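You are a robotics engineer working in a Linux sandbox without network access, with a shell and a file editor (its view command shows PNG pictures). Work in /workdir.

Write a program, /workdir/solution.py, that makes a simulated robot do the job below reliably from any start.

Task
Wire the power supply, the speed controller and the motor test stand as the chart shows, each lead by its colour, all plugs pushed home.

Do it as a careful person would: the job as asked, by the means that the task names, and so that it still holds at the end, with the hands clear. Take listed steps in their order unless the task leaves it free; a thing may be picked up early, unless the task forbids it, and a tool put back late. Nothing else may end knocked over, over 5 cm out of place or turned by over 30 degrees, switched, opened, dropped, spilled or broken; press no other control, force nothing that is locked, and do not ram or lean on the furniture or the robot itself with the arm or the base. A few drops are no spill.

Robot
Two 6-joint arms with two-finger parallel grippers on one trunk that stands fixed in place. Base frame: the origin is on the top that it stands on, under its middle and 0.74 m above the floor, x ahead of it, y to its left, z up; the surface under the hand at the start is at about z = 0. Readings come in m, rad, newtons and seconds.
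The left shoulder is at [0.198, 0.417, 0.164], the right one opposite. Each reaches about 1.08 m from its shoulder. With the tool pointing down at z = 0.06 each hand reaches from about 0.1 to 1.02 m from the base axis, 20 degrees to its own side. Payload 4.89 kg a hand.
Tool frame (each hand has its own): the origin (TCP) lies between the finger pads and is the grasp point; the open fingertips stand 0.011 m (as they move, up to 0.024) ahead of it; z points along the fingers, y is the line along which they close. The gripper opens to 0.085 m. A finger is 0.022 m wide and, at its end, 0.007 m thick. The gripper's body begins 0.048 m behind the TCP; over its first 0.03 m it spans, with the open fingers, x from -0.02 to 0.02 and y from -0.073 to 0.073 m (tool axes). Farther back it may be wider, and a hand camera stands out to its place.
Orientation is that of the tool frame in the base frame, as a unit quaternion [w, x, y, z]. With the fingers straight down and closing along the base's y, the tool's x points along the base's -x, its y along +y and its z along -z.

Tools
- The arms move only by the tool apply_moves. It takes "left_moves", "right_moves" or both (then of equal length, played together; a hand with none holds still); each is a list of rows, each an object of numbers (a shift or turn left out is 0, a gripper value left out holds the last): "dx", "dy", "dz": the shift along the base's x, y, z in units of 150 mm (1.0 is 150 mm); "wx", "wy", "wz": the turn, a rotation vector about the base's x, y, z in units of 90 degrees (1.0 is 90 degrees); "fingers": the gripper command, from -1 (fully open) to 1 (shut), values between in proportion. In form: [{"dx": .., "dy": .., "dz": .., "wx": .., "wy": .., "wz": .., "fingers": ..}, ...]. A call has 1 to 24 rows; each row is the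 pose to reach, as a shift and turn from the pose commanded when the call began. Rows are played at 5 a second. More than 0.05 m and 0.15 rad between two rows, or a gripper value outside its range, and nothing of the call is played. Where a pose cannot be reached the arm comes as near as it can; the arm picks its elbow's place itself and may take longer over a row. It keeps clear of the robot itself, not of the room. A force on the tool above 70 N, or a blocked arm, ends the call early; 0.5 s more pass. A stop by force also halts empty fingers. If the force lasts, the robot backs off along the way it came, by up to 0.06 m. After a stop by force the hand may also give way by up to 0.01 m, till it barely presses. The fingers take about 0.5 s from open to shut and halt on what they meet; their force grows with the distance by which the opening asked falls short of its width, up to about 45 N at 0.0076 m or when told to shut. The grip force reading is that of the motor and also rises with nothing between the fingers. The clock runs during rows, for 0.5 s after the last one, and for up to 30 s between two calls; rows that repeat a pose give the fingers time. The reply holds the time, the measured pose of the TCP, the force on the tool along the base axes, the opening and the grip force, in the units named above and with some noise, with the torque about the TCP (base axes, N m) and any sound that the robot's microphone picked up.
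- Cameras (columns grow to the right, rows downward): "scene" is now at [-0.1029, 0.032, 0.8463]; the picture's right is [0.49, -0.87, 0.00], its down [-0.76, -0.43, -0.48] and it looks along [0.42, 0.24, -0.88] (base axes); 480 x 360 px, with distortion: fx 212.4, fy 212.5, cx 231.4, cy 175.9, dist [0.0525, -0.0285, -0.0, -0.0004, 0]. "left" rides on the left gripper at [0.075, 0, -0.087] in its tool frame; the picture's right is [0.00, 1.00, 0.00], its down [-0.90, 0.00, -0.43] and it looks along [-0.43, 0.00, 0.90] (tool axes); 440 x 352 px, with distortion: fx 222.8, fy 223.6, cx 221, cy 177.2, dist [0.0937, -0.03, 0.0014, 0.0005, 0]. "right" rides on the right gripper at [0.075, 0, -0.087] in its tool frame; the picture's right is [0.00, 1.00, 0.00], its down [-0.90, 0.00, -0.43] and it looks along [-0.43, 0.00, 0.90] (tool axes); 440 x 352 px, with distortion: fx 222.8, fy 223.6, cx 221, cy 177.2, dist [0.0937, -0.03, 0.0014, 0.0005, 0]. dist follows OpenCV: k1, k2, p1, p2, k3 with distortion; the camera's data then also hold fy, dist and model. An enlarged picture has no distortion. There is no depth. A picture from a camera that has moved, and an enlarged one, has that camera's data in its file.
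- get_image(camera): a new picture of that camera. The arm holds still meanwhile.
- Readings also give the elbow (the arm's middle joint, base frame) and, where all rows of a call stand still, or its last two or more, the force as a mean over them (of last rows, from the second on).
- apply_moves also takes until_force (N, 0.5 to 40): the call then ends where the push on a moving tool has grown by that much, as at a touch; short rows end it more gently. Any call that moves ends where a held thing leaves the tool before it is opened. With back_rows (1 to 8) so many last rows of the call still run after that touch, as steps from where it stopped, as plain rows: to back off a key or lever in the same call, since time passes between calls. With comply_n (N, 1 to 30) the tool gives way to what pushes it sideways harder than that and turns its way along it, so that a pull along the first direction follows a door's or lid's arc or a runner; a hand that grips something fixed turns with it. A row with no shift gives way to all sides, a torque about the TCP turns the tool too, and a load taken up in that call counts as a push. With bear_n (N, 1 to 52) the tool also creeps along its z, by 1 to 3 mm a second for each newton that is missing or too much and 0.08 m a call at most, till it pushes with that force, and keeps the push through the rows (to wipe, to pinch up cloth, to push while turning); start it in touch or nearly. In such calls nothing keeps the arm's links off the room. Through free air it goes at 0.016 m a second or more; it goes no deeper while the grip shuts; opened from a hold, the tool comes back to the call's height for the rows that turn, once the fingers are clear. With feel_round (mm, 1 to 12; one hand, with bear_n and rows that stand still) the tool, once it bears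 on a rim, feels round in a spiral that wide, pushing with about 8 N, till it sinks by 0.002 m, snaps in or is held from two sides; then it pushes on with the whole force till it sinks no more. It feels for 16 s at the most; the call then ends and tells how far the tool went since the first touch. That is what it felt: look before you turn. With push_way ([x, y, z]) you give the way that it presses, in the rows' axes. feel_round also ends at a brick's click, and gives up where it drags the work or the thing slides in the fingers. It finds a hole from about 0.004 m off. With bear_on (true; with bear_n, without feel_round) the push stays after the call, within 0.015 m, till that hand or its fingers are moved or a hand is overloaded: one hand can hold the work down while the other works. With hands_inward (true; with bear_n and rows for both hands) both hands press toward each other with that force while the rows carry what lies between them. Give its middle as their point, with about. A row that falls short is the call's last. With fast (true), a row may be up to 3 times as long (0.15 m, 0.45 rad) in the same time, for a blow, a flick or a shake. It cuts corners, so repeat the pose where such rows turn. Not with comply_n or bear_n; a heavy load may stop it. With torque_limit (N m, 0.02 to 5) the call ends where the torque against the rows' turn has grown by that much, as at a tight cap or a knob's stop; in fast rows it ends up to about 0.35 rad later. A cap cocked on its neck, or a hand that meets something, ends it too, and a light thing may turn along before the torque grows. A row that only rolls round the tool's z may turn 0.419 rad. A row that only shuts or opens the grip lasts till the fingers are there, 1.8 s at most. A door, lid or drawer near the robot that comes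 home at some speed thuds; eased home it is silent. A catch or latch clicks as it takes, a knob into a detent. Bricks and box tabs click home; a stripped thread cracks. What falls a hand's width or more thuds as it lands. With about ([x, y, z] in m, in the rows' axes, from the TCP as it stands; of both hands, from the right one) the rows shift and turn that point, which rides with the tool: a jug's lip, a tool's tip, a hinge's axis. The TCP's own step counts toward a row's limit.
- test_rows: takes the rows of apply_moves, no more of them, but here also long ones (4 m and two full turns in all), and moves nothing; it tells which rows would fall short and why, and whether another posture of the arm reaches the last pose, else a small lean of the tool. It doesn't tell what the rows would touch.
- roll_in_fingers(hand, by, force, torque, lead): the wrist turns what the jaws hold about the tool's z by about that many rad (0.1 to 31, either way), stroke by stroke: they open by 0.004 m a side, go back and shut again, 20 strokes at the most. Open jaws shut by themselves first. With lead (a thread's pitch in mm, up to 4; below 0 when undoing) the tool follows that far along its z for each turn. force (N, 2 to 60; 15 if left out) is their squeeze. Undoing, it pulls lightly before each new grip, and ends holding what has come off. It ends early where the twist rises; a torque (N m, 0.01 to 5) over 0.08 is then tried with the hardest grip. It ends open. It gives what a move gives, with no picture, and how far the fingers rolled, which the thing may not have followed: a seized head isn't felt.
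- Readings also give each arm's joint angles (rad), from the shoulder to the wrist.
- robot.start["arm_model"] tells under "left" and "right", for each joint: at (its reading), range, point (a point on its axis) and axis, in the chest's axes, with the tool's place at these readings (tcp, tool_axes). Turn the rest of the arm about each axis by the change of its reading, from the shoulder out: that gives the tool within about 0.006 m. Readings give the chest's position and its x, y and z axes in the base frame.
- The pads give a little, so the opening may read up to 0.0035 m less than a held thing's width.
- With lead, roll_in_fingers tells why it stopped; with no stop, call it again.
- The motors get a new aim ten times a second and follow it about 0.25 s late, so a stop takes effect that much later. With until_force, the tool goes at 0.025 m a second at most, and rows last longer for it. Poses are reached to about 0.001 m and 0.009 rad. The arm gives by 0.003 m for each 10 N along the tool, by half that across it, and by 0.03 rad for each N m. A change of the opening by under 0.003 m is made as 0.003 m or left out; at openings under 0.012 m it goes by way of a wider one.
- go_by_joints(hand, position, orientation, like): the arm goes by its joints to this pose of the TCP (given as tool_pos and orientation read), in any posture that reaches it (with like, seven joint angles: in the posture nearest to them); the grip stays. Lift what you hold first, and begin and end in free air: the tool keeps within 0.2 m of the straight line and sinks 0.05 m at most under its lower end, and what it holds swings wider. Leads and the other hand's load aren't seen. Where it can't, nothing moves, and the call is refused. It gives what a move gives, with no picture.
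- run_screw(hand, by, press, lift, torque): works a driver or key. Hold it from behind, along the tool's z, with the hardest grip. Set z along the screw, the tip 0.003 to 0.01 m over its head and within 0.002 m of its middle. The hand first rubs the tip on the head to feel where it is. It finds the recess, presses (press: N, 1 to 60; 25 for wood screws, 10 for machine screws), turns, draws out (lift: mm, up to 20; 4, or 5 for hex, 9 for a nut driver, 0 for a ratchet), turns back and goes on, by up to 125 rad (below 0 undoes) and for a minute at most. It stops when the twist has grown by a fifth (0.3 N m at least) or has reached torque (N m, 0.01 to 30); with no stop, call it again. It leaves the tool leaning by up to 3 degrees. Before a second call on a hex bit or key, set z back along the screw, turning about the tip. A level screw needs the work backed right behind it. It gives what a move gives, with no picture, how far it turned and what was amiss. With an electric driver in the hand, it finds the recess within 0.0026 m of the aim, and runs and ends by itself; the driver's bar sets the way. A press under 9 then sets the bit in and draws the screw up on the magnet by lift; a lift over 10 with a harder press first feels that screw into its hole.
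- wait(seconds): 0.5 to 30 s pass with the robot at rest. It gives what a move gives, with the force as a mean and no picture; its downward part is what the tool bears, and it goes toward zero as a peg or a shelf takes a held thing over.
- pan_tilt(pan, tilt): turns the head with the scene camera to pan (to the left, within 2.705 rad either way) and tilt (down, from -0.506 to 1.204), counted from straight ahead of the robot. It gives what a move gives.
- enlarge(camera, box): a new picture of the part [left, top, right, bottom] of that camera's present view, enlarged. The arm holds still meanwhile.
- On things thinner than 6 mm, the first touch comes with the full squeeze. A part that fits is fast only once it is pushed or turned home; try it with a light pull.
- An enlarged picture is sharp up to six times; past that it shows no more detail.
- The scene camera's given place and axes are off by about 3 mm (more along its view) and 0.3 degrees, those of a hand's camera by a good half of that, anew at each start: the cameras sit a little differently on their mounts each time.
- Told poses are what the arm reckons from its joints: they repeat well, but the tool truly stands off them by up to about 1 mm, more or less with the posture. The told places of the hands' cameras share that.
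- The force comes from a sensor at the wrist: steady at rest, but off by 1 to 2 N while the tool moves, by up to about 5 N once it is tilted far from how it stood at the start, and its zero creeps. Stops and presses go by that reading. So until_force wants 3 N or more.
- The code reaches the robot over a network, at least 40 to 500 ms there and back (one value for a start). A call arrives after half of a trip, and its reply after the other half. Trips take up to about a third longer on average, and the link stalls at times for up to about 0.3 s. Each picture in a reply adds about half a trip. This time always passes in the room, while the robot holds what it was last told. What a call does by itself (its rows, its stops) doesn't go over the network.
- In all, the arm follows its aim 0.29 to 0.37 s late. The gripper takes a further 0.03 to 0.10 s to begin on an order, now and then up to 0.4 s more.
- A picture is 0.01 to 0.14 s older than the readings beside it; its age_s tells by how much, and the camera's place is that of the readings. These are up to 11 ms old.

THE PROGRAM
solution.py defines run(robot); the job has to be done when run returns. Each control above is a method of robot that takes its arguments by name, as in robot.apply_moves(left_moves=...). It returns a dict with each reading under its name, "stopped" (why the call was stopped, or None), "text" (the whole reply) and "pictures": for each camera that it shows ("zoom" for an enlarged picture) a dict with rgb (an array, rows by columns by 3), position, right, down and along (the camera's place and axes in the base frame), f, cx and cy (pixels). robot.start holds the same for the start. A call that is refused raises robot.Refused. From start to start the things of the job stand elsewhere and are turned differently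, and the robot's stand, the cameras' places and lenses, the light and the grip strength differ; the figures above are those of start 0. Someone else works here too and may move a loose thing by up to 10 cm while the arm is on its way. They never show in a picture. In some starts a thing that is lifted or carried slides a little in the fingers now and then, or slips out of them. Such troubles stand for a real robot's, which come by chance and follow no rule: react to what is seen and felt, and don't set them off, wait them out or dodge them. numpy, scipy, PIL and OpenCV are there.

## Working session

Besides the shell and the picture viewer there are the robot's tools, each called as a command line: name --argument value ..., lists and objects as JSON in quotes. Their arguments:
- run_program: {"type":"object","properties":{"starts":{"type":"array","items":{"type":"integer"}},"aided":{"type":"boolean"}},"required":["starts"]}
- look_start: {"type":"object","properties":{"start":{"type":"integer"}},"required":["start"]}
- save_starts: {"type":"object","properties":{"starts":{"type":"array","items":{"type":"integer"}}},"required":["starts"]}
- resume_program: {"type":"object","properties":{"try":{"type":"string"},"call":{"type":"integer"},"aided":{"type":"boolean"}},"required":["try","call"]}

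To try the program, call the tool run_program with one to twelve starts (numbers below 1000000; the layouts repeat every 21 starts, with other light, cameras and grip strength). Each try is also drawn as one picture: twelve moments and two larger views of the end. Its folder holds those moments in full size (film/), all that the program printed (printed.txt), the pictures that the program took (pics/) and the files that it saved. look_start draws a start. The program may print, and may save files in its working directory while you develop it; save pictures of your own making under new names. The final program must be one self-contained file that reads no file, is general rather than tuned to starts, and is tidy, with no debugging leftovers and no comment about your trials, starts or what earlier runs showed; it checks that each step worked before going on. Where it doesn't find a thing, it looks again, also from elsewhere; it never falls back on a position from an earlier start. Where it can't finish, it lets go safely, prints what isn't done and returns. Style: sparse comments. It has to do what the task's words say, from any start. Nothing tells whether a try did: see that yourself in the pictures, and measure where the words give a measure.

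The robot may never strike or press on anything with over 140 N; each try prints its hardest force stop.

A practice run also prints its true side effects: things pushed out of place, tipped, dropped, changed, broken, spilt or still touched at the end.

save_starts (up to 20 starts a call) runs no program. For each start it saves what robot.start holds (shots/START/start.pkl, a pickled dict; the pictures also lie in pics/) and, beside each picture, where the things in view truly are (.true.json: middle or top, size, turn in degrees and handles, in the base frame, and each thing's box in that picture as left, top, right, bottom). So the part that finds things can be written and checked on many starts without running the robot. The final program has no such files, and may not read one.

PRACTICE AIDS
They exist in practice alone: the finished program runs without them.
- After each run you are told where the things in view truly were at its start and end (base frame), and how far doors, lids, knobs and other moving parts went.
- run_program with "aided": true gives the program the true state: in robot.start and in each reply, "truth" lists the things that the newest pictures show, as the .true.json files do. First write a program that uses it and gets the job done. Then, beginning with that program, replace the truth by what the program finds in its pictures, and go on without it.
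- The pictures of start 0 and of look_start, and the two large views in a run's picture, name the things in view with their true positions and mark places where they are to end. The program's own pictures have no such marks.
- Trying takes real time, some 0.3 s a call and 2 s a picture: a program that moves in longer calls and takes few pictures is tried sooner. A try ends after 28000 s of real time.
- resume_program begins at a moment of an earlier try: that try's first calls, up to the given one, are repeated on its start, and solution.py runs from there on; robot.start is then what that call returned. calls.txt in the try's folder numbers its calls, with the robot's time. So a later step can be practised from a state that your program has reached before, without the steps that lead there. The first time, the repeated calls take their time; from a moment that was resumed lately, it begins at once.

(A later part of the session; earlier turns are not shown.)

```bash
cd /workdir; cat dev/parts/b_view.py; cat dev/hook.py dev/build.py dev/patch.py dev/mkx.py dev/x7.py
```

```text
# ---------------------------------------------------------------- seeing

class View:
    """A hand camera's picture in log colour, with what the fingers cover marked as hidden."""

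    def __init__(self, picture, opening=.085):
        self.eye = np.array(picture['position'], float)
        self.axes = np.array([picture[k] for k in ('right', 'down', 'along')], float)
        self.focal = np.array([picture['f'], picture.get('fy') or picture['f']])
        self.centre = np.array([picture['cx'], picture['cy']])
        self.lens = picture['dist'][:2] if picture.get('dist') is not None else (0, 0)
        red, green, blue = np.log(np.asarray(picture['rgb'], np.float32) + 4).transpose(2, 0, 1)
        self.colour = np.dstack([(red + green + blue) / 3, red - green, green - blue])
        down, across = ((grid(*map(np.arange, red.shape)) - self.centre[::-1]) / self.focal[::-1]).transpose(2, 0, 1)
        between = (np.abs(across) < 4 * opening - .05) & (down < .55)
        self.seen = np.float32((down < .12) | between)

    def pixel(self, points):
        local = (points - self.eye) @ self.axes.T
        flat = local[..., :2] / np.maximum(local[..., 2:], 1e-3)
        r2 = np.minimum((flat ** 2).sum(-1, keepdims=True), 2)
        return flat * (1 + self.lens[0] * r2 + self.lens[1] * r2 ** 2) * self.focal + self.centre

    def sample(self, image, points):
        return lookup(image, self.pixel(points))

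    def hide(self, corners):
        pixels = np.clip(self.pixel(np.asarray(corners)), -1e4, 1e4)
        cv2.fillConvexPoly(self.seen, cv2.convexHull(np.int32(pixels.round())), 0)


def lookup(image, pixels):
    """Interpolated image values at (column, row) positions; 0 outside."""
    flat = np.float32(pixels).reshape(-1, 2)
    padded = np.resize(flat, (len(flat) // 1024 + 1, 1024, 2))
    values = cv2.remap(np.float32(image), padded, None, cv2.INTER_LINEAR)
    return values.reshape((-1,) + image.shape[2:])[:len(flat)].reshape(pixels.shape[:-1] + image.shape[2:])


def best_frame(score, start, spans, steps, rounds=3):
    """Coarse-to-fine search for the frame with the highest score."""
    spans, steps = np.array(spans, float), np.array(steps, float)
    for _ in range(rounds):
        frames = start + grid(*[np.arange(-(s // d), s // d + 1) * d for s, d in zip(spans + 1e-9, steps)])
        frames = frames.reshape(-1, len(spans))
        scores = np.concatenate([score(part) for part in np.array_split(frames, len(frames) // 2000 + 1)])
        start, spans, steps = frames[scores.argmax()], np.minimum(spans, steps * 4 / 3), steps / 3
    return start, scores.max()


def find_mount(view, tool, axes):
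    """How far the camera sits from where the view puts it, in the tool frame, by the open pads' outline."""
    edges = (((.011, .0435, .011), (.011, .0485, .011), (0, 0, 1)),
             ((.011, .0495, .009), (.011, .0495, .001), (0, 1, 0)),
             ((.009, .0425, .011), (-.009, .0425, .011), (0, -1, 0)),
             ((-.011, .0425, .008), (-.011, .0425, -.022), (0, -1, 0)))
    outline = np.concatenate([np.linspace([*a, *n], [*b, *n], 8) * [1, s, 1, 1, s, 1]
                              for a, b, n in edges for s in (-1, 1)])
    light = cv2.GaussianBlur(np.exp(view.colour[..., 0]), (0, 0), .6)

    def score(offsets):
        inside, outside = (view.sample(light, tool + (outline[:, :3] + s * outline[:, 3:] - offsets[:, None]) @ axes.T)
                           for s in (-.0005, .0005))
        return np.sqrt(np.maximum(outside - inside, 0)).mean(1)

    return best_frame(score, np.zeros(3), (.007,) * 3, (.001,) * 3)[0] - .0004


def find_blocks(view, blocks, lift, start, spans):
    """Fits a green and an orange rectangle (a0, a1, b0, b1) that `lift` sets into space."""
    shade = view.colour - np.median(view.colour[view.seen > 0], 0)
    masks = [cv2.blur(m * view.seen, (3, 3)) for m in (
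        ramp(shade[..., 1], -.08, -.2) * ramp(shade[..., 2], -.35, -.2),
        ramp(shade[..., 1], .15, .35) * ramp(shade[..., 2], -.1, 0))]
    shapes = []
    for a0, a1, b0, b1 in blocks:
        def frame(out):
            spots = grid(np.linspace(a0 - out, a1 + out, 7), np.linspace(b0 - out, b1 + out, 7))
            return lift(np.concatenate([spots[0], spots[-1], spots[1:-1, 0], spots[1:-1, -1]]))
        shapes.append((np.concatenate([frame(-.002), frame(-.01)]), np.concatenate([frame(.002), frame(.01)])))

    def score(frames):
        return sum(view.sample(mask, place(frames, inner)).mean(-1) - .7 * view.sample(mask, place(frames, outer)).mean(-1)
                   for mask, (inner, outer) in zip(masks, shapes)) / 2

    return best_frame(score, np.array(start), spans, (.012, .012, .08))


def find_row(view, y):
    frame, score = find_blocks(view, ((-.025, .045, -.125, .125), (-.025, .045, -.35, -.2)),
                               lambda s: np.c_[s, np.full(len(s), .035)], (.24, y, 0), (.1, .4, .16))
    return frame if score > .35 else None


def find_chart(view):
    frame, score = find_blocks(view, ((-.0665, .078, .174, .2525), (-.197, -.111, .174, .2525)),
                               on_chart, (.49, view.eye[1], 0), (.14, .3, .4))
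    return frame if score > .3 else None


def read_chart(view, chart):
    """The two sockets of each colour, from the terminal dots; None unless all ten are clear."""
    patch = grid([-.002, 0, .002], [-.002, 0, .002]).reshape(-1, 2)
    dots = place(chart, on_chart(CHART_DOTS[:, None] + patch))
    paper = place(chart, on_chart(grid(np.linspace(-.15, .15, 30), [.095, .165]).reshape(-1, 2)))
    if view.sample(view.seen, dots).min() < 1:
        return None
    shades = np.median(view.sample(view.colour, dots), 1) - np.median(view.sample(view.colour, paper), 0)
    misfit = np.linalg.norm((shades[:, None] - list(INKS.values())) * [.6, 1, 1], axis=-1)
    inks = linear_sum_assignment(np.repeat(misfit, 2, 1))[1] // 2
    if (inks != misfit.argmin(1)).any():
        return None
    return {colour: tuple(np.flatnonzero(inks == k)) for k, colour in enumerate(INKS)}


def find_rings(view, sockets):
    """Shifts a unit's sockets onto the round edges of their rings; None if they don't show."""
    rays = toward(np.linspace(0, 2 * np.pi, 24, endpoint=False))
    image = cv2.GaussianBlur(view.colour * np.float32([1, 1.5, 1.5]), (0, 0), .6)

    def score(shifts):
        middles = (sockets + np.pad(shifts, ((0, 0), (0, 1)))[:, None])[:, :, None]
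        step = view.sample(image, middles + .0072 * rays) - view.sample(image, middles + .0088 * rays)
        strength = np.linalg.norm(step.mean(2), axis=-1)
        evenness = strength / (np.linalg.norm(step, axis=-1).mean(2) + .03)
        return (np.sqrt(strength) * evenness).mean(1)

    if view.sample(view.seen, sockets[:, None] + .022 * rays).min() < 1:
        return None
    shift, best = best_frame(score, np.zeros(2), (.014, .014), (.001, .001))
    return sockets + [*shift, 0] if best > .17 else None


def find_ring(view, socket, across):
    """A socket's middle from a low view, which tells how high it is and how far across."""
    rays = toward(np.linspace(0, 2 * np.pi, 32, endpoint=False))
    image = cv2.GaussianBlur(view.colour, (0, 0), .8)

    def score(shifts):
        middles = (socket + shifts @ [across, UP])[:, None]
        total = 0
        for inner, outer, weight in ((.0074, .0086, .6), (.0017, .0027, .4)):
            step = view.sample(image, middles + inner * rays) - view.sample(image, middles + outer * rays)
            total += weight * np.sqrt(np.minimum(np.linalg.norm(step, axis=-1), .5)).mean(1)
        return total

    shift, best = best_frame(score, np.zeros(2), (.008, .007), (.0004, .0002), 2)
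    return socket + shift @ [across, UP], best


def find_held(view, tip, axes):
    """The tip and tilt of a held plug, fitted to its outline from where it should be.

    The rows of `axes` run along the pin, across it and toward the camera's side.
    """
    both = (-1, 1)
    outline = np.array([(0, s, .0008, 1, 0, 0) for s in np.linspace(-.0005, .0005, 4)]
                       + [(-a, s * (.0009 + .42 * a), 0, .4, s * .92, 0) for a in np.linspace(.0004, .0023, 5) for s in both]
                       + [(-a, s * .002, 0, 0, s, 0) for a in np.linspace(.004, .012, 5) for s in both]
                       + [(-PIN, s * .0056 * np.sin(a), .0056 * np.cos(a), 1, 0, 0)
                          for a in np.linspace(.1, 1, 5) for s in both])
    image = cv2.GaussianBlur(view.colour, (0, 0), 1)

    def posed(frames, points):
        tilt = Rotation.from_rotvec(np.pad(frames[:, 2:], ((0, 0), (1, 0)))).as_matrix()
        tilted = (points + [PIN, 0, 0]) @ tilt.transpose(0, 2, 1) - [PIN, 0, 0]
        return tip + (tilted + np.pad(frames[:, None, :2], ((0, 0), (0, 0), (0, 1)))) @ axes

    def score(frames):
        inside, outside = (view.sample(image, posed(frames, outline[:, :3] + s * .0003 * outline[:, 3:])) for s in both)
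        return np.sqrt(np.minimum(np.linalg.norm(inside - outside, axis=-1), .8)).mean(1)

    frame, best = best_frame(score, np.zeros(4), (.012, .004, .4, .12), (.0004, .0004, .08, .06))
    return posed(frame[None], np.zeros((1, 3)))[0, 0], frame, best


def lead_masks(shade):
    """How far each pixel has each lead's colour, from its log colour against the beige bench."""
    light, warm, sunny = np.moveaxis(shade, -1, 0)
    blue = ramp(sunny, -.3, -.55) * ramp(warm, -.15, -.3)
    plain = ramp(warm, .2, .1) * (1 - cv2.dilate(blue, np.ones((5, 5))))
    return {'red': ramp(warm, .3, .6) * ramp(sunny, .7, .4),
            'yellow': ramp(sunny, .4, .8) * ramp(warm, .7, .45),
            'blue': blue,
            'black': plain * ramp(sunny + warm / 2 + .08 * light, -.02, -.11) * ramp(light, -.35, -.6),
            'white': plain * ramp(sunny + warm / 2, -.03, -.11) * ramp(light, -.4, -.15)}


class Bench:
    """A view spread out flat at the height of a lying plug, and the leads that it shows."""

    def __init__(self, view, low, high, cell):
        self.low, self.cell = np.array(low[:2], float), cell
        self.points = grid(np.arange(low[0], high[0], cell), np.arange(low[1], high[1], cell), [RADIUS])[:, :, 0]
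        self.eye = view.eye
        self.seen = np.float32(view.sample(view.seen, self.points) > .99)
        colour = view.sample(view.colour, self.points)
        usual = np.median(colour[self.seen > 0], 0) if self.seen.any() else np.zeros(3)
        shade = np.float32(colour - usual) * self.seen[..., None]
        small = cv2.resize(shade, None, fx=cell / .003, fy=cell / .003, interpolation=cv2.INTER_AREA)
        ground = cv2.medianBlur(np.uint8(np.clip(small * 128 + 128, 0, 255)), 21) / np.float32(128) - 1
        shade -= cv2.resize(ground, shade.shape[1::-1]) * self.seen[..., None]
        self.shade = cv2.GaussianBlur(shade, (0, 0), .8)
        self.masks = lead_masks(self.shade)

    def at(self, image, points):
        return lookup(image, ((points[..., :2] - self.low) / self.cell)[..., ::-1])

    def cord(self, colour):
        """Points, 2 mm apart, that lie on the lead of this colour."""
        every = round(.002 / self.cell)
        return self.points[::every, ::every][self.masks[colour][::every, ::every] > .6]

    def plugs(self, colour):
        mask = self.masks[colour]
        brass = ramp(self.shade[..., 2], .12, .32) * ramp(self.shade[..., 1], .5, .35)

        near = cv2.dilate(mask, np.ones((int(.011 / self.cell),) * 2))
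        body = np.linspace(-BARREL + .001, -.001, 9)
        pin = strip(np.linspace(.002, PIN - .004, 5), [-.0008, .0008])
        parts = ((mask, strip(body, [-.0048, -.003, 0, .003, .0048]), 1),
                 (mask, strip(body, [-.009, -.0072, .0072, .009]), -.6),
                 (mask, strip([.001, .003, .006], [-.005, -.0035, .0035, .005]), -.5),
                 (mask, strip(-BARREL - np.array([.002, .005, .008]), [-.0025, .0025]), .25),
                 (near, strip([-BARREL - .022, -BARREL - .028], [0]), .15),
                 (near, strip([PIN + .009, PIN + .013], [0]), -.3),
                 (brass, pin, .4))

        def score(frames):
            return sum(weight * self.at(image, place(frames, spots)).mean(-1) for image, spots, weight in parts)

        size = int(.009 / self.cell) | 1
        thick = cv2.blur(mask, (size, size))
        turns = np.arange(0, 2 * np.pi, rad(10))
        found = []
        for _ in range(8):
            spot = np.unravel_index(thick.argmax(), thick.shape)
            if thick[spot] < .55:
                break
            middle = self.points[spot]
            thick[np.linalg.norm(self.points - middle, axis=-1) < .015] = 0
            starts = np.concatenate([np.c_[(middle + d * toward(turns) + s * toward(turns + np.pi / 2))[:, :2], turns]
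                                     for d in np.arange(.002, .03, .003) for s in (-.002, 0, .002)])
            scores = score(starts)
            facing = np.cos(starts[:, 2] - starts[scores.argmax(), 2]) > 0
            for way in (facing, ~facing):
                frame, fit = best_frame(score, starts[way][scores[way].argmax()],
                                        (.003, .003, .12), (.001, .001, .04), 2)
                whole = self.at(self.seen, place(frame, strip([-BARREL - .005, .006], [0]))).min() > .9
                if whole and fit > 1.05 and self.at(brass, place(frame, pin)).mean() > .3:
                    front, ahead = np.r_[frame[:2], RADIUS], toward(frame[2])
                    overhang = .004 * ((front - self.eye) @ ahead) / self.eye[2]
                    found.append(Plug(colour, front - overhang * ahead, frame[2], fit))
        return distinct(found)


def strip(along, across):
    return grid(along, across, [RADIUS]).reshape(-1, 3)


def middle_of(plug):
    return plug.front - BARREL / 2 * toward(plug.bearing)


def distinct(plugs):
    kept = []
    for plug in sorted(plugs, key=lambda p: -p.score):
        if all(np.linalg.norm(middle_of(plug) - middle_of(other)) > .028 for other in kept):
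            kept.append(plug)
    return kept



# ======== dev hooks
import time, sys, pickle, traceback
np.set_printoptions(precision=4, suppress=True, linewidth=200)
LOG = open('log.txt', 'w')
def log(*a):
    print(*a, file=LOG, flush=True)
def brief(r):
    h = JOB.hand; p = h.pose
    extra = [l for l in r['text'].split('\n') if not l.startswith(('left_', 'right_', 'chest', 'clock', 'head', 'left joints', 'right joints', 'truth'))]
    return 't%.1f p%s %.0f/%.0f j6 %.2f F%s T%s w%.4f g%.0f %s %s' % (r['clock'], p[:3], np.degrees(p[3]), np.degrees(p[4]), r['left_joint angles'][6], np.round(r['left_wrist_force'], 1), np.round(r['left_wrist_torque'], 2), r['left_gripper_width'], r['left_grasp_force'], r['stopped'] or '', ' '.join(extra)[:200])
NC = [0]
_call = Hand.call
def call(self, name, **kw):
    t = time.time(); r = _call(self, name, **kw); NC[0] += 1
    f = sys._getframe(1); names = []
    while f and len(names) < 2:
        if isinstance(f.f_locals.get('self'), Job) or f.f_code.co_name == 'run': names.append(f.f_code.co_name)
        f = f.f_back
    log('%3d %s %s %.0fs' % (NC[0], '<'.join(names), name if name != 'apply_moves' else 'mv%d' % len(kw.get('left_moves', [])), time.time() - t), brief(r) if name not in ('get_image', 'enlarge') else '')
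    return r
Hand.call = call
_init = Job.__init__
def init(self, robot):
    global JOB
    st = robot.start
    if 'arm_model' not in st: st['arm_model'] = {'left': {'point': [[.06, .42, 0]]}}
    if 'left' not in (st.get('pictures') or {}): st['pictures'] = {'left': dict(rgb=np.zeros((352, 440, 3)), f=222.8, cx=221., cy=177., position=st['left_tool_pos'])}
    _init(self, robot); JOB = self
Job.__init__ = init
def scene(P=None, k=2.):
    pic = JOB.robot.start['pictures'].get('scene')
    if pic is None: pic = JOB.robot.get_image(camera='scene')['pictures']['scene']; NC[0] += 1
    if P is None: P = JOB.hand.pose[:3] * [1, 1, .5]
    q = np.array([pic[a] for a in ('right', 'down', 'along')]) @ (np.array(P) - pic['position'])
    u = np.clip(pic['f'] * q[0] / q[2] + pic['cx'], 240 / k, 480 - 240 / k); v = np.clip(pic['f'] * q[1] / q[2] + pic['cy'], 180 / k, 360 - 180 / k)
    JOB.robot.enlarge(camera='scene', box=[int(u - 240 / k), int(v - 180 / k), int(u + 240 / k), int(v + 180 / k)]); NC[0] += 1
    log('%3d scene' % NC[0])
def save(tag=''):
    j = JOB
    log('STATE%s' % tag, NC[0], repr(dict(row=j.room.row.round(5).tolist(), chart=j.room.chart.round(4).tolist(), wiring={c: tuple(map(int, e)) for c, e in j.wiring.items()}, sockets=j.sockets.round(5).tolist(), seated={int(k): p.round(5).tolist() for k, p in j.seated.items()}, camera=j.hand.camera.round(5).tolist(), colour=j.colour, opening=float(j.hand.opening))))
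def restore(j, d):
    j.room.row = np.array(d['row']); j.room.chart = np.array(d['chart']); j.wiring = d['wiring']; j.sockets = np.array(d['sockets']); j.seated = {k: np.array(p[:5]) for k, p in d['seated'].items()}; j.hand.camera = np.array(d['camera']); j.colour = d['colour']; j.hand.opening = d['opening']; j.update_room()
def watch(eye=(.5, -.22, .42), at=(.28, .4, .05)):
    r = JOB.hand.reply; q = r['right_orientation']; R0 = Rotation.from_quat([*q[1:], q[0]]).as_matrix(); d = np.subtract(at, eye)
    pose = pose_with(CAMERA, np.array(eye), np.arctan2(d[1], d[0]), np.arctan2(np.hypot(*d[:2]), -d[2]) + rad(12))
    turn = Rotation.from_matrix(tool_axes(pose) @ R0.T).as_rotvec() / (np.pi / 2); sh = (pose[:3] - r['right_tool_pos']) / .15
    JOB.hand.call('apply_moves', right_moves=[dict(zip(('dx', 'dy', 'dz', 'wx', 'wy', 'wz'), map(float, np.r_[sh, turn] * k / 20))) for k in range(1, 21)])
def side(P=None, k=2.5):
    r = JOB.hand.reply; q = r['right_orientation']; R0 = Rotation.from_quat([*q[1:], q[0]]).as_matrix()
    if P is None: P = JOB.hand.pose[:3] * [1, 1, .6]
    l = CAMERA_AXES @ (R0.T @ (np.array(P) - r['right_tool_pos']) - CAMERA)
    u = np.clip(222.8 * l[0] / l[2] + 221, 220 / k, 440 - 220 / k); v = np.clip(222.8 * l[1] / l[2] + 177, 176 / k, 352 - 176 / k)
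    r = JOB.robot.enlarge(camera='right', box=[int(u - 220 / k), int(v - 176 / k), int(u + 220 / k), int(v + 176 / k)]); NC[0] += 1
    log('%3d side' % NC[0]); return r
def report(j, colour, grasp):
    for c, P in j.plugs.items():
        for p in P: log('     ', c, p.front[:2], round(np.degrees(p.bearing)), round(p.score, 2), [round(float(g.cost), 2) for g in [j.grasp(p, j.other_leads(c))] if g])
    log('CHOSE', colour, grasp and (round(float(grasp.cost), 2), grasp.plug.front[:2], round(np.degrees(grasp.pose[3] - grasp.plug.bearing) % 360)))
def truth(cam='left'):
    r = JOB.robot.get_image(camera=cam); NC[0] += 1; T = r.get('truth') or []
    if isinstance(T, dict): T = T.get('things', T.get(cam, []))
    log('%3d truth' % NC[0], [(t.get('centre'), t.get('yaw'), t.get('tilt')) for t in T if JOB.colour + ' banana' in str(t)])
def feasible(pose):
    h = JOB.hand; path = steps([h.pose, pose], .1, .5)
    turns = Rotation.from_matrix(tool_axes(path) @ h.axes.T).as_rotvec() / (np.pi / 2); sh = (path[:, :3] - h.pose[:3]) / .15
    NC[0] += 1
    return JOB.robot.test_rows(left_moves=[dict(zip(('dx', 'dy', 'dz', 'wx', 'wy', 'wz'), map(float, [*a, *b]))) for a, b in zip(sh, turns)])['text']
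import sys,glob,pickle
src=''.join(open(f).read() for f in sorted(glob.glob('/workdir/dev/parts/*.py')))
for f in sys.argv[1:]:src+=open('/workdir/dev/'+f).read()
compile(src,'s','exec');open('/workdir/solution.py','w').write(src.rstrip()+'\n');print(len(src.split('\n')),'lines')
def sub(name, *pairs):
    f='/workdir/dev/'+name; s=open(f).read()
    for a,b in zip(pairs[::2],pairs[1::2]):
        assert s.count(a)==1,(s.count(a),a)
        s=s.replace(a,b)
    open(f,'w').write(s)
def method(name, meth, text):
    import re
    f='/workdir/dev/'+name; s=open(f).read()
    m=re.search(r'^( *)def %s\(.*?(?=^\1def |^\1@|^\1# ----|^class |^def |^# -----|\Z)'%meth,s,re.S|re.M); assert m,meth
    old=m.group(0); tail=old[len(old.rstrip('\n')):]
    s=s.replace(old,(text.strip('\n')+tail) if text.strip() else '')
    open(f,'w').write(s)
import sys,re
# usage: mkx.py run n xfile  -> builds with STATE = n-th state of that run
L=[l for l in open('/workdir/runs/%s/log.txt'%sys.argv[1]) if l.startswith('STATE')][int(sys.argv[2])]
open('/workdir/dev/_state.py','w').write('STATE = '+L[L.index('{'):]+'\n');print(L[:12])
import subprocess;subprocess.run(['python3','build.py','hook.py','_state.py',*sys.argv[3:]])
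def run(robot):
    j=Job(robot);h=j.hand;restore(j,STATE);h.opening=0;j.colour='red';j.cords={c:NOTHING for c in INKS}
    watch((.42,.05,.33),(.3,.55,.0))
    P=Job.push
    def weak(self,forces,floor):
        if forces[0]<25:
            self.hand.press(forces[0]-10,5);return False
        side(h.pose[:3],5);r=P(self,forces,floor);h.zoom(h.pose[:3],3);return r
    Job.push=weak
    try:
        plug=j.first_end();truth();side()
        G=j.grasp
        def g(plug,others=NOTHING):
            if j.up:
                return Grasp(.9,plug,j.upright(middle_of(plug)*[1,1,0]+.002*UP,plug.bearing,NARROW),NARROW)
            return G(plug,others)
        L=j.lay
        def lay(p):
            j.up=False;r=L(p);side();return r
        j.up=True;j.grasp=g;j.lay=lay
        j.second_end(plug);truth();side()
    except Setback as e:
        log('SETBACK',e);side()
```

```bash
cd /workdir; for k in 3; do echo == $k; grep -n "CHOSE\|LANDING\|LAY\|held\|shoved\|SETBACK\|close \[\|DRAW\|tip .*[eE]$" runs/022_start$k/log.txt | cut -c1-220; done; ls runs/022_start3 runs/022_start3/film; cat runs/022_start3/printed.txt
```

```text
== 3
32:CHOSE red (0.07, array([ 0.4493, -0.0646]), 0)
35:      close [ 0.4514 -0.0657  0.006 ] 284.0 1.79 off [ 0.0021 -0.0011] (0.11, array([284.,  45.]))
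39:LANDING 0.29 supply + [0.3544 0.4843 0.006 ] -50.74407014944436 -45.0
45:      held [-0.2 -0.4  1.   0.4] 0.84 ring [ 0.   0.8 -0.9] 0.59
52:      tip [  0.3  -0.4 -16. ] True
58:SETBACK the red plug is not where it should be
76:CHOSE red None
82:LANDING 0.64 supply + [0.3844 0.508  0.006 ] -42.17615482472762 -45.0
88:      held [ 1.5 -0.3 -3.  -1.1] 0.86 ring [ 0.   0.  -1.2] 0.71
95:      tip [  1.1   0.9 -18. ] False
105:      shoved 4.2 False
112:SETBACK the red plug does not go home in supply +
135:CHOSE blue (0.24, array([0.3911, 0.2066]), 360)
138:      close [0.3925 0.2059 0.006 ] 282.0 1.78 off [ 0.0014 -0.0007] (0.32, array([282.,  45.]))
142:LANDING 0.95 U [ 0.3944 -0.0028  0.006 ] -39.05369018859584 0.0
149:      held [ 0.4 -0.4  0.5  0.4] 0.89 ring [ 0.   0.5 -0.7] 0.71
156:      tip [  0.1   0.  -19.2] False
162:      shoved 4.2 True
169:      close [ 0.3803 -0.0107  0.006 ] 328.0 1.78 off [-0.014  -0.0079] (1.17, array([-32.,   0.]))
173:      close [ 0.3803 -0.01    0.006 ] 325.0 1.8 off [-0.0001  0.0007] (0.96, array([145.,   0.]))
177:      close [ 0.3781 -0.009   0.006 ] 325.0 1.75 off [-0.0021  0.0009] (0.95, array([145.,   0.]))
181:LAY [0.3544 0.0094 0.006 ] -90.00303133046963
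189:      close [ 0.3884 -0.007   0.006 ] 308.0 1.78 off [ 0.034  -0.0165] (0.53, array([291.,  45.]))
198:      held [ 2.5 -0.5  0.5  0.4] 0.86 ring [ 0.   0.3 -0.3] 0.71
205:      tip [ -0.1   0.2 -21.5] False
213:      shoved 0.3 True
233:CHOSE white (0.0, array([0.423 , 0.7565]), 0)
236:      close [0.4232 0.7583 0.006 ] 83.0 1.77 off [0.0002 0.0018] (0.03, array([83., 45.]))
240:LANDING 0.8 W [0.3544 0.2652 0.006 ] 50.7380074885051 -29.999999999999996
246:      held [-1.2 -0.7  1.5  1.5] 0.8 ring [-0.2  0.3 -0.2] 0.71
252:      tip [  0.2   0.  -17.6] False
258:      shoved 4.1 True
264:      close [0.3183 0.2986 0.006 ] 60.0 1.66 off [-0.036   0.0334] (1.46, array([89., 45.]))
267:      close [0.3173 0.2989 0.006 ] 62.0 1.71 off [-0.0011  0.0003] (1.38, array([84., 45.]))
270:185 close_on<take mv5 20s t418.2 p[0.3067 0.271  0.0251] 84/45 j6 -0.92 F[ 1.2 -0.9 -0.4] T[0.29 0.09 0.04] w0.0143 g17 stopped in row 3 (left hand): the held thing left the tool; the commanded pose is now the measur
271:SETBACK the fingers were held up: stopped in row 3 (left hand): the held thing left the tool; the commanded pose is now the measured one
287:CHOSE white (0.64, array([0.3332, 0.3049]), 29)
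290:      close [0.3335 0.3065 0.006 ] 62.0 1.74 off [0.0003 0.0016] (0.66, array([85., 45.]))
300:      held [ 1.1 -0.3  0.5  0.4] 0.77 ring [0.  0.  0.1] 0.71
307:      tip [ -0.2   0.4 -18.3] False
313:      shoved 3.9 True
330:CHOSE black (0.57, array([0.3081, 0.4056]), 331)
333:      close [0.3081 0.4062 0.006 ] 273.0 1.58 off [0.0001 0.0006] (0.62, array([244.,  45.]))
337:LANDING 0.39 supply - [0.3944 0.4678 0.006 ] -39.05369018859584 -45.0
343:      held [ 1.3  0.  -3.   0.8] 0.83 ring [ 0.  0. -1.] 0.71
350:      tip [  0.3   0.2 -20.4] False
356:      shoved 4.1 True
362:      close [0.3795 0.4776 0.006 ] 337.0 1.48 off [-0.0149  0.0097] (1.2, array([308.,  45.]))
371:      held [ 4.5 -3.   4.6 -4.6] 0.83 ring [-0.   0.5 -0.4] 0.71
377:      held [ 4.5 -2.6  4.1 -3.4] 0.82 ring [-0.   0.3 -0.5] 0.71
384:      tip [  0.3   2.6 -18.9] False
390:      shoved 4.0 True
406:CHOSE red (0.0, array([0.3595, 0.41  ]), 0)
409:DRAW [0.3572 0.4393 0.024  4.8373 0.    ] to [0.3544 0.4798 0.006 ] -1
413:SETBACK the fingers do not hold the red cord alone
429:CHOSE red (0.0, array([0.4264, 0.5115]), 0)
432:      close [0.4267 0.513  0.006 ] 270.0 1.8 off [0.0003 0.0014] (0.08, array([270.,  45.]))
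436:LANDING 0.05 supply + [0.3644 0.4913 0.006 ] -47.994237269110975 -45.0
442:      held [ 1.6 -0.4 -9.1  0.4] 0.89 ring [-0.   0.1 -0.9] 0.71
449:      tip [ -0.3   0.2 -19.7] False
456:      shoved 0.4 True
462:      close [0.3483 0.5316 0.006 ] 272.0 1.8 off [-0.016   0.0402] (0.08, array([272.,  45.]))
465:      close [0.3471 0.531  0.006 ] 272.0 1.8 off [-0.0012 -0.0006] (0.14, array([272.,  45.]))
474:      held [ 0.6 -0.6 -2.   0.4] 0.86 ring [-0.   0.3 -0.3] 0.71
481:      tip [  1.    0.4 -19.4] False
487:      shoved 2.9 True
501:CHOSE yellow None
504:DRAW [0.2995 0.2138 0.024  1.4879 0.    ] to [0.3544 0.2398 0.006 ] -1
524:CHOSE yellow (0.0, array([0.4166, 0.307 ]), 0)
527:      close [0.4182 0.3054 0.006 ] 275.0 1.78 off [ 0.0015 -0.0016] (0.0, array([275.,  45.]))
531:LANDING 0.53 A [0.3644 0.5686 0.006 ] 47.98817460817171 -29.999999999999996
537:      held [ 0.5 -0.4 -5.1 -0.4] 0.85 ring [ 0.   0.1 -0.2] 0.68
544:      tip [ -0.1   0.1 -18. ] False
554:      shoved 3.7 False
561:SETBACK the yellow plug does not go home in A
runs/022_start3:
calls.txt
film
film.png
log.txt
pics
printed.txt
solution.py

runs/022_start3/film:
00_0s.png
01_43s.png
02_68s.png
03_110s.png
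04_156s.png
05_204s.png
06_290s.png
07_359s.png
08_496s.png
09_686s.png
10_765s.png
11_883s.png
Trying again: the red plug is not where it should be
Trying again: the red plug does not go home in supply +
Trying again: the fingers were held up: stopped in row 3 (left hand): the held thing left the tool; the commanded pose is now the measured one
Trying again: the fingers do not hold the red cord alone
Trying again: the yellow plug does not go home in A
Not done: the yellow lead is not plugged in at both ends.
```

```bash
cd /workdir; for k in 0 19 6; do echo == $k; grep -n "CHOSE\|LANDING\|LAY\|held\|shoved\|SETBACK\|close \[\|DRAW\|tip .*[eE]$" runs/022_start$k/log.txt | cut -c1-200; done
```

```text
== 0
35:CHOSE red (0.0, array([0.3856, 0.0511]), 0)
38:      close [0.3849 0.0527 0.006 ] 255.0 1.8 off [-0.0007  0.0016] (0.02, array([255.,  45.]))
42:LANDING 0.61 supply + [0.3559 0.5334 0.006 ] -50.73935545182687 -45.0
48:      held [ 0.9 -0.4 -0.5 -0.4] 0.88 ring [-0.   0.7  0.9] 0.71
57:      tip [ -0.7   1.2 -17.4] False
63:      shoved 4.3 True
69:      close [0.3597 0.5387 0.006 ] 291.0 1.77 off [0.0038 0.0052] (0.03, array([291.,  45.]))
78:      held [-0.7 -0.4 14.2 -1.1] 0.89 ring [0.  0.9 1.6] 0.71
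87:      tip [  0.3   0.7 -17.4] False
93:      shoved 3.5 True
114:CHOSE black (0.09, array([0.3289, 0.4304]), 0)
117:      close [0.3276 0.4318 0.006 ] 268.0 1.74 off [-0.0013  0.0014] (0.18, array([263.,  45.]))
121:LANDING 0.1 supply - [0.3559 0.4834 0.006 ] -50.73935545182687 -29.999999999999996
127:      held [ 2.  -0.4  1.5  1.5] 0.86 ring [0.  1.1 1. ] 0.71
135:      held [ 1.8 -0.1  1.   0.4] 0.89 ring [0.  1.1 1.3] 0.71
144:      tip [  0.5  -0.1 -22.3] False
150:      shoved 3.8 True
156:      close [0.3565 0.5004 0.006 ] 322.0 1.78 off [0.0006 0.017 ] (0.52, array([310.,  45.]))
165:      held [ 2.5 -0.5 -2.  -0.4] 0.89 ring [0.  0.7 1.4] 0.71
174:      tip [  0.    0.4 -19. ] False
180:      shoved 3.1 True
199:CHOSE blue (0.03, array([0.4826, 0.2007]), 0)
202:      close [0.4802 0.2033 0.006 ] 35.0 1.79 off [-0.0024  0.0027] (0.26, array([35., 45.]))
206:LANDING 0.46 U [0.3959 0.047  0.006 ] -39.04897549097834 -14.999999999999998
212:      held [-0.9 -0.4  2.   0.4] 0.89 ring [-0.   1.1  1.5] 0.71
223:      tip [  0.1   0.2 -19.5] False
233:      shoved 2.3 False
240:SETBACK the blue plug does not go home in U
259:CHOSE blue (0.15, array([0.3411, 0.0514]), 0)
262:      close [0.3407 0.0529 0.006 ] 244.0 1.79 off [-0.0004  0.0015] (0.24, array([244.,  45.]))
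266:LANDING 0.53 B [0.3559 0.5801 0.006 ] 50.742722186122585 -45.0
272:      held [ 1.5 -0.   1.5  0. ] 0.86 ring [0.  1.1 2.1] 0.71
280:      held [ 1.5 -0.4  2.   0.4] 0.86 ring [0.  0.9 1.9] 0.71
289:      tip [  0.4   0.2 -15.5] True
296:SETBACK the blue plug is not where it should be
310:CHOSE blue (1.17, array([0.4038, 0.3519]), 34)
316:LANDING 0.82 U [0.3559 0.0135 0.006 ] -50.73935545182687 -45.0
323:      held [ 0.  -0.1  0.   0.8] 0.88 ring [-0.   1.1  1.5] 0.71
332:      tip [  0.6  -0.5 -20.7] False
338:      shoved 3.9 True
345:SETBACK the blue plug is not where it should be
359:CHOSE blue (0.3, array([0.3842, 0.1018]), 343)
362:      close [0.3826 0.104  0.006 ] 300.0 1.8 off [-0.0017  0.0022] (0.65, array([283.,  45.]))
371:      held [ 2.7 -0.3 -7.6 -0.8] 0.87 ring [-0.   0.8  2.1] 0.71
379:      held [ 2.4 -0.2 -6.1  0. ] 0.87 ring [-0.   0.7  2.1] 0.71
388:      tip [  1.1  -0.  -17.9] False
394:      shoved 4.1 True
410:CHOSE white (0.0, array([0.4166, 0.3304]), 0)
413:      close [0.4155 0.3323 0.006 ] 268.0 1.72 off [-0.0011  0.0019] (0.03, array([268.,  45.]))
417:LANDING 0.58 C [0.3559 0.5351 0.006 ] 50.742722186122585 -45.0
423:      held [ 0.9 -0.2  0.  -1.5] 0.86 ring [0.1 0.4 2.4] 0.71
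432:      tip [ -1.5   0.8 -17.8] False
438:      shoved 3.4 True
445:      close [0.348  0.5406 0.006 ] 30.0 1.67 off [-0.0079  0.0055] (0.93, array([210.,   0.]))
448:      close [0.3495 0.5408 0.006 ] 35.0 1.74 off [0.0015 0.0002] (0.92, array([215.,   0.]))
452:LAY [0.3559 0.4893 0.006 ] 90.00168336714786
460:      close [0.3687 0.497  0.006 ] 65.0 1.75 off [0.0128 0.0077] (0.33, array([83., 45.]))
469:      held [ 2.8 -1.1  0.5 -1.1] 0.82 ring [-0.5  1.3  1.8] 0.71
478:      tip [ -0.4   0.6 -22.6] False
484:      shoved 3.4 True
497:CHOSE yellow (0.12, array([0.3   , 0.3225]), 360)
500:      close [0.2971 0.3209 0.006 ] 90.0 1.79 off [-0.0028 -0.0016] (0.19, array([90., 45.]))
504:LANDING 0.49 A [0.3559 0.6251 0.006 ] 50.742722186122585 -29.999999999999996
511:      held [ 0.3 -0.   0.5  0.4] 0.84 ring [0.  0.9 2. ] 0.71
520:      tip [ -0.1  -0.3 -21.2] False
526:      shoved 3.7 True
533:      close [0.3466 0.6309 0.006 ] 48.0 1.76 off [-0.0094  0.0058] (0.9, array([228.,   0.]))
536:      close [0.348 0.631 0.006] 51.0 1.78 off [0.0014 0.0001] (0.9, array([231.,   0.]))
540:LAY [0.3559 0.5793 0.006 ] 90.00168336714786
547:      close [0.3748 0.5871 0.006 ] 49.0 1.79 off [0.0188 0.0077] (0.7, array([89., 45.]))
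556:      held [ 4.5 -0.2 -1.  -0.4] 0.87 ring [0.  0.8 1.5] 0.71
565:      tip [  0.3   0.2 -22.8] False
571:      shoved 2.9 True
== 19
32:CHOSE red (0.0, array([ 0.414 , -0.0971]), 0)
35:      close [ 0.4138 -0.0972  0.006 ] 278.0 1.8 off [-0.0002 -0.0001] (0.04, array([278.,  45.]))
39:LANDING 0.26 supply + [0.3946 0.5175 0.006 ] -39.02167014207749 -29.999999999999996
45:      held [ 0.4 -0.2  2.5  0.4] 0.87 ring [0.  0.1 0.1] 0.71
52:      tip [  0.1   0.5 -18.1] False
58:      shoved 3.5 True
64:      close [0.3809 0.5179 0.006 ] 308.0 1.77 off [-0.0137  0.0004] (0.02, array([308.,  45.]))
73:      held [-0.8 -0.3 16.2  0. ] 0.82 ring [0.  0.3 1.1] 0.71
81:      tip [ -0.    0.5 -18.1] False
87:      shoved 3.3 True
106:CHOSE blue (0.17, array([0.3782, 0.0927]), 0)
109:      close [0.3772 0.0936 0.006 ] 262.0 1.76 off [-0.001   0.0009] (0.58, array([262.,  45.]))
113:LANDING 0.65 U [ 0.3949 -0.0025  0.006 ] -39.02167014207749 -29.999999999999996
120:      held [ 0.1 -0.4  1.   0. ] 0.89 ring [-0.1  0.5  1.2] 0.71
127:      tip [ -0.1   0.4 -18.4] False
134:      shoved -2.2 True
141:      close [ 0.3875 -0.0126  0.006 ] 332.0 1.74 off [-0.0074 -0.0101] (1.29, array([-28.,   0.]))
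145:      close [ 0.3873 -0.0125  0.006 ] 328.0 1.8 off [-0.0002  0.    ] (1.09, array([148.,   0.]))
149:      close [ 0.3871 -0.0132  0.006 ] 328.0 1.72 off [-0.0002 -0.0006] (1.08, array([148.,   0.]))
153:LAY [0.3549 0.0097 0.006 ] -89.97101128395128
161:      close [0.3801 0.0022 0.006 ] 309.0 1.79 off [ 0.0252 -0.0075] (0.97, array([281.,  45.]))
170:      held [ 4.  -2.   0.5 -3. ] 0.86 ring [0.1 0.8 1.1] 0.71
177:      tip [  0.7   2.4 -23.5] False
183:      shoved 3.0 True
201:CHOSE white (0.0, array([0.349 , 0.4283]), 0)
204:      close [0.3485 0.4292 0.006 ] 273.0 1.71 off [-0.0006  0.0009] (0.04, array([273.,  45.]))
208:LANDING 0.67 C [0.3947 0.4519 0.006 ] 39.07964757417491 -45.0
214:      held [ 0.   0.   2.  -0.4] 0.87 ring [0.3 0.6 1.2] 0.71
220:      tip [  0.    0.  -18.4] False
229:      shoved -0.3 True
236:SETBACK the white plug is not where it should be
250:CHOSE white (0.9, array([0.3406, 0.5275]), 180)
253:      close [0.3406 0.5262 0.006 ] 44.0 1.67 off [ 0.     -0.0013] (0.93, array([224.,   0.]))
257:LAY [0.3547 0.4696 0.006 ] 90.02898871604872
264:      close [0.3714 0.4818 0.006 ] 57.0 1.73 off [0.0168 0.0122] (0.43, array([80., 45.]))
273:      held [ 4.2 -0.6  0.5  0. ] 0.77 ring [-0.3  0.5  0.9] 0.71
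279:      tip [  0.3   0.4 -18.3] False
285:      shoved 4.3 True
300:CHOSE yellow (0.0, array([0.3327, 0.3273]), 0)
303:      close [0.3329 0.3613 0.006 ] 90.0 1.8 off [0.0002 0.034 ] (0.0, array([90., 45.]))
307:      close [0.3325 0.3613 0.006 ] 90.0 1.78 off [-0.0003 -0.0001] (0.0, array([90., 45.]))
311:LANDING 0.54 A [0.3646 0.5684 0.006 ] 48.02019465469006 -45.0
318:      held [ 0.4 -0.2  1.   1.1] 0.85 ring [0.  0.5 1.4] 0.71
325:      tip [ -0.4   0.4 -17.9] False
332:      shoved -2.1 True
339:      close [0.3551 0.5933 0.006 ] 43.0 1.78 off [-0.0095  0.0249] (0.9, array([223.,   0.]))
342:      close [0.3552 0.5926 0.006 ] 45.0 1.79 off [ 0.     -0.0007] (0.9, array([225.,   0.]))
346:LAY [0.3546 0.5296 0.006 ] 90.02898871604872
353:      close [0.3695 0.5416 0.006 ] 54.0 1.78 off [0.0149 0.012 ] (0.6, array([88., 45.]))
362:      held [4.2 1.5 0.5 3.8] 0.87 ring [0.  0.5 0.9] 0.71
369:      tip [  1.3  -1.6 -22.1] False
376:      shoved -0.8 True
390:CHOSE black (0.9, array([0.2716, 0.7951]), 180)
393:      close [0.2711 0.7963 0.006 ] 94.0 1.75 off [-0.0006  0.0013] (0.95, array([274.,   0.]))
398:SETBACK no room to lay the black plug
409:CHOSE black (0.9, array([0.2722, 0.7948]), 180)
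412:      close [0.272 0.796 0.006] 92.0 1.74 off [-0.0003  0.0012] (0.95, array([272.,   0.]))
417:SETBACK no room to lay the black plug
428:CHOSE black (0.9, array([0.2729, 0.7948]), 180)
431:DRAW [0.2728 0.7723 0.024  4.6801 0.    ] to [0.3545 0.7197 0.006 ] 1
435:SETBACK the fingers do not hold the black cord alone
448:CHOSE black (0.1, array([0.3214, 0.78  ]), 6)
451:      close [0.32   0.7821 0.006 ] 104.0 1.7 off [-0.0015  0.0021] (0.12, array([110.,  45.]))
455:LANDING 0.12 supply - [0.3747 0.4488 0.006 ] -45.11397639437814 -29.999999999999996
462:      held [-0.8 -0.5  0.   0. ] 0.83 ring [-0.   0.4  0.1] 0.71
469:      tip [  0.3   0.5 -18.9] False
475:      shoved 3.6 True
481:      close [0.3564 0.4621 0.006 ] 295.0 1.76 off [-0.0182  0.0133] (0.06, array([295.,  45.]))
490:      held [-1.4 -0.4 15.7 -1.1] 0.81 ring [-0.   0.5  1.3] 0.71
497:      tip [  0.2   0.8 -17.8] False
505:      shoved -1.5 True
== 6
32:CHOSE red (0.0, array([ 0.4257, -0.0028]), 0)
35:      close [ 0.4266 -0.0016  0.006 ] 279.0 1.8 off [0.0009 0.0012] (0.03, array([279.,  45.]))
39:LANDING 0.36 supply + [0.3552 0.5329 0.006 ] -50.75137916828975 -45.0
45:      held [-0.1 -0.2  1.  -0.4] 0.88 ring [-0.   1.5 -0.1] 0.71
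52:      tip [ -0.2   0.4 -18. ] False
58:      shoved 4.0 True
64:      close [0.3594 0.5211 0.006 ] 322.0 1.8 off [ 0.0041 -0.0118] (0.25, array([322.,  45.]))
73:      held [-0.7 -0.2  1.5  0.4] 0.89 ring [-0.   2.   0.3] 0.71
80:      tip [  0.1   0.2 -18.6] False
86:      shoved 3.1 True
106:CHOSE blue (0.03, array([0.4062, 0.248 ]), 0)
109:      close [0.4069 0.2493 0.006 ] 272.0 1.79 off [0.0008 0.0012] (0.51, array([272.,  45.]))
113:LANDING 0.46 U [0.3952 0.0458 0.006 ] -39.06099920744123 -29.999999999999996
120:      held [ 0.6 -0.6  1.  -0.8] 0.89 ring [-0.   1.6  0.7] 0.71
128:      tip [ -0.3   0.5 -20.1] False
134:      shoved 3.9 True
141:      close [0.3848 0.0245 0.006 ] 325.0 1.73 off [-0.0104 -0.0213] (1.31, array([145.,   0.]))
144:      close [0.3829 0.0244 0.006 ] 321.0 1.75 off [-0.0019 -0.0001] (0.99, array([281.,  45.]))
147:      close [0.3844 0.0245 0.006 ] 324.0 1.77 off [0.0015 0.0001] (1.08, array([144.,   0.]))
150:      close [0.3826 0.0244 0.006 ] 321.0 1.76 off [-0.0018 -0.    ] (1.01, array([281.,  45.]))
153:      close [0.3848 0.0245 0.006 ] 324.0 1.76 off [0.0021 0.    ] (1.31, array([144.,   0.]))
154:SETBACK no room to take the blue plug
170:CHOSE blue (0.9, array([0.3834, 0.0235]), 180)
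173:      close [0.3827 0.0243 0.006 ] 322.0 1.75 off [-0.0007  0.0008] (1.05, array([281.,  45.]))
176:      close [0.3848 0.0242 0.006 ] 323.0 1.76 off [ 0.0021 -0.    ] (1.37, array([283.,  45.]))
185:      held [ 0.4  0.1  8.6 -1.5] 0.86 ring [-0.   1.9  1.1] 0.71
193:      tip [ -0.4   0.4 -19.6] False
199:      shoved 3.1 True
217:CHOSE white (0.0, array([0.4316, 0.8247]), 0)
220:      close [0.431  0.8274 0.006 ] 81.0 1.7 off [-0.0006  0.0027] (0.04, array([81., 45.]))
224:LANDING 0.72 C [0.3552 0.5336 0.006 ] 50.73069846965971 -45.0
231:      held [ 0.9 -0.2  1.  -0.4] 0.88 ring [0.3 1.6 1.7] 0.71
238:      tip [ -0.5   0.3 -17.3] False
246:      shoved -1.2 True
253:      close [0.3559 0.5448 0.006 ] 38.0 1.69 off [0.0007 0.0112] (1.0, array([218.,   0.]))
256:      close [0.3576 0.5428 0.006 ] 38.0 1.76 off [ 0.0017 -0.0021] (1.01, array([218.,   0.]))
260:LAY [0.3552 0.4879 0.006 ] 89.98965965068497
267:      close [0.3688 0.495  0.006 ] 43.0 1.72 off [0.0136 0.0071] (0.73, array([83., 45.]))
276:      held [5.4 1.8 0.5 5.7] 0.82 ring [-0.5  1.5  0.7] 0.71
283:      tip [  1.5  -2.8 -17.7] False
289:      shoved 4.0 True
304:CHOSE yellow (0.17, array([0.3226, 0.3731]), 6)
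307:      close [0.3205 0.3745 0.006 ] 88.0 1.78 off [-0.0021  0.0014] (0.2, array([99., 45.]))
311:LANDING 0.61 V [0.3952 0.0008 0.006 ] -39.06099920744123 -29.999999999999996
317:      held [ 1.7 -0.6  1.  -1.1] 0.88 ring [0.  1.5 0.7] 0.71
324:      tip [ -0.    0.9 -20.3] False
333:      shoved 0.1 True
340:      close [ 0.3667 -0.0338  0.006 ] 297.0 1.71 off [-0.0285 -0.0347] (0.66, array([263.,  45.]))
349:      held [ 1.  -0.2  7.6 -0.8] 0.84 ring [0.  1.9 1. ] 0.71
356:      tip [  0.5   0.5 -18.7] False
362:      shoved 3.1 True
376:CHOSE black (0.44, array([0.3213, 0.8294]), 23)
379:      close [0.3195 0.8336 0.006 ] 88.0 1.7 off [-0.0017  0.0042] (0.46, array([111.,  45.]))
383:LANDING 0.04 supply - [0.3652 0.4899 0.006 ] -48.001546287956366 -29.999999999999996
390:      held [ 1.6  0.3 -0.5  0.8] 0.83 ring [-0.   1.5  0. ] 0.71
396:      tip [  0.3  -0.3 -17.9] False
402:      shoved 3.8 True
408:      close [0.3452 0.5144 0.006 ] 287.0 1.74 off [-0.02    0.0245] (0.15, array([281.,  45.]))
417:      held [-1.3 -0.4 15.2  0.8] 0.85 ring [-0.   2.1  0.7] 0.71
428:      tip [  0.6   0.  -19.2] False
434:      shoved 3.4 True
```

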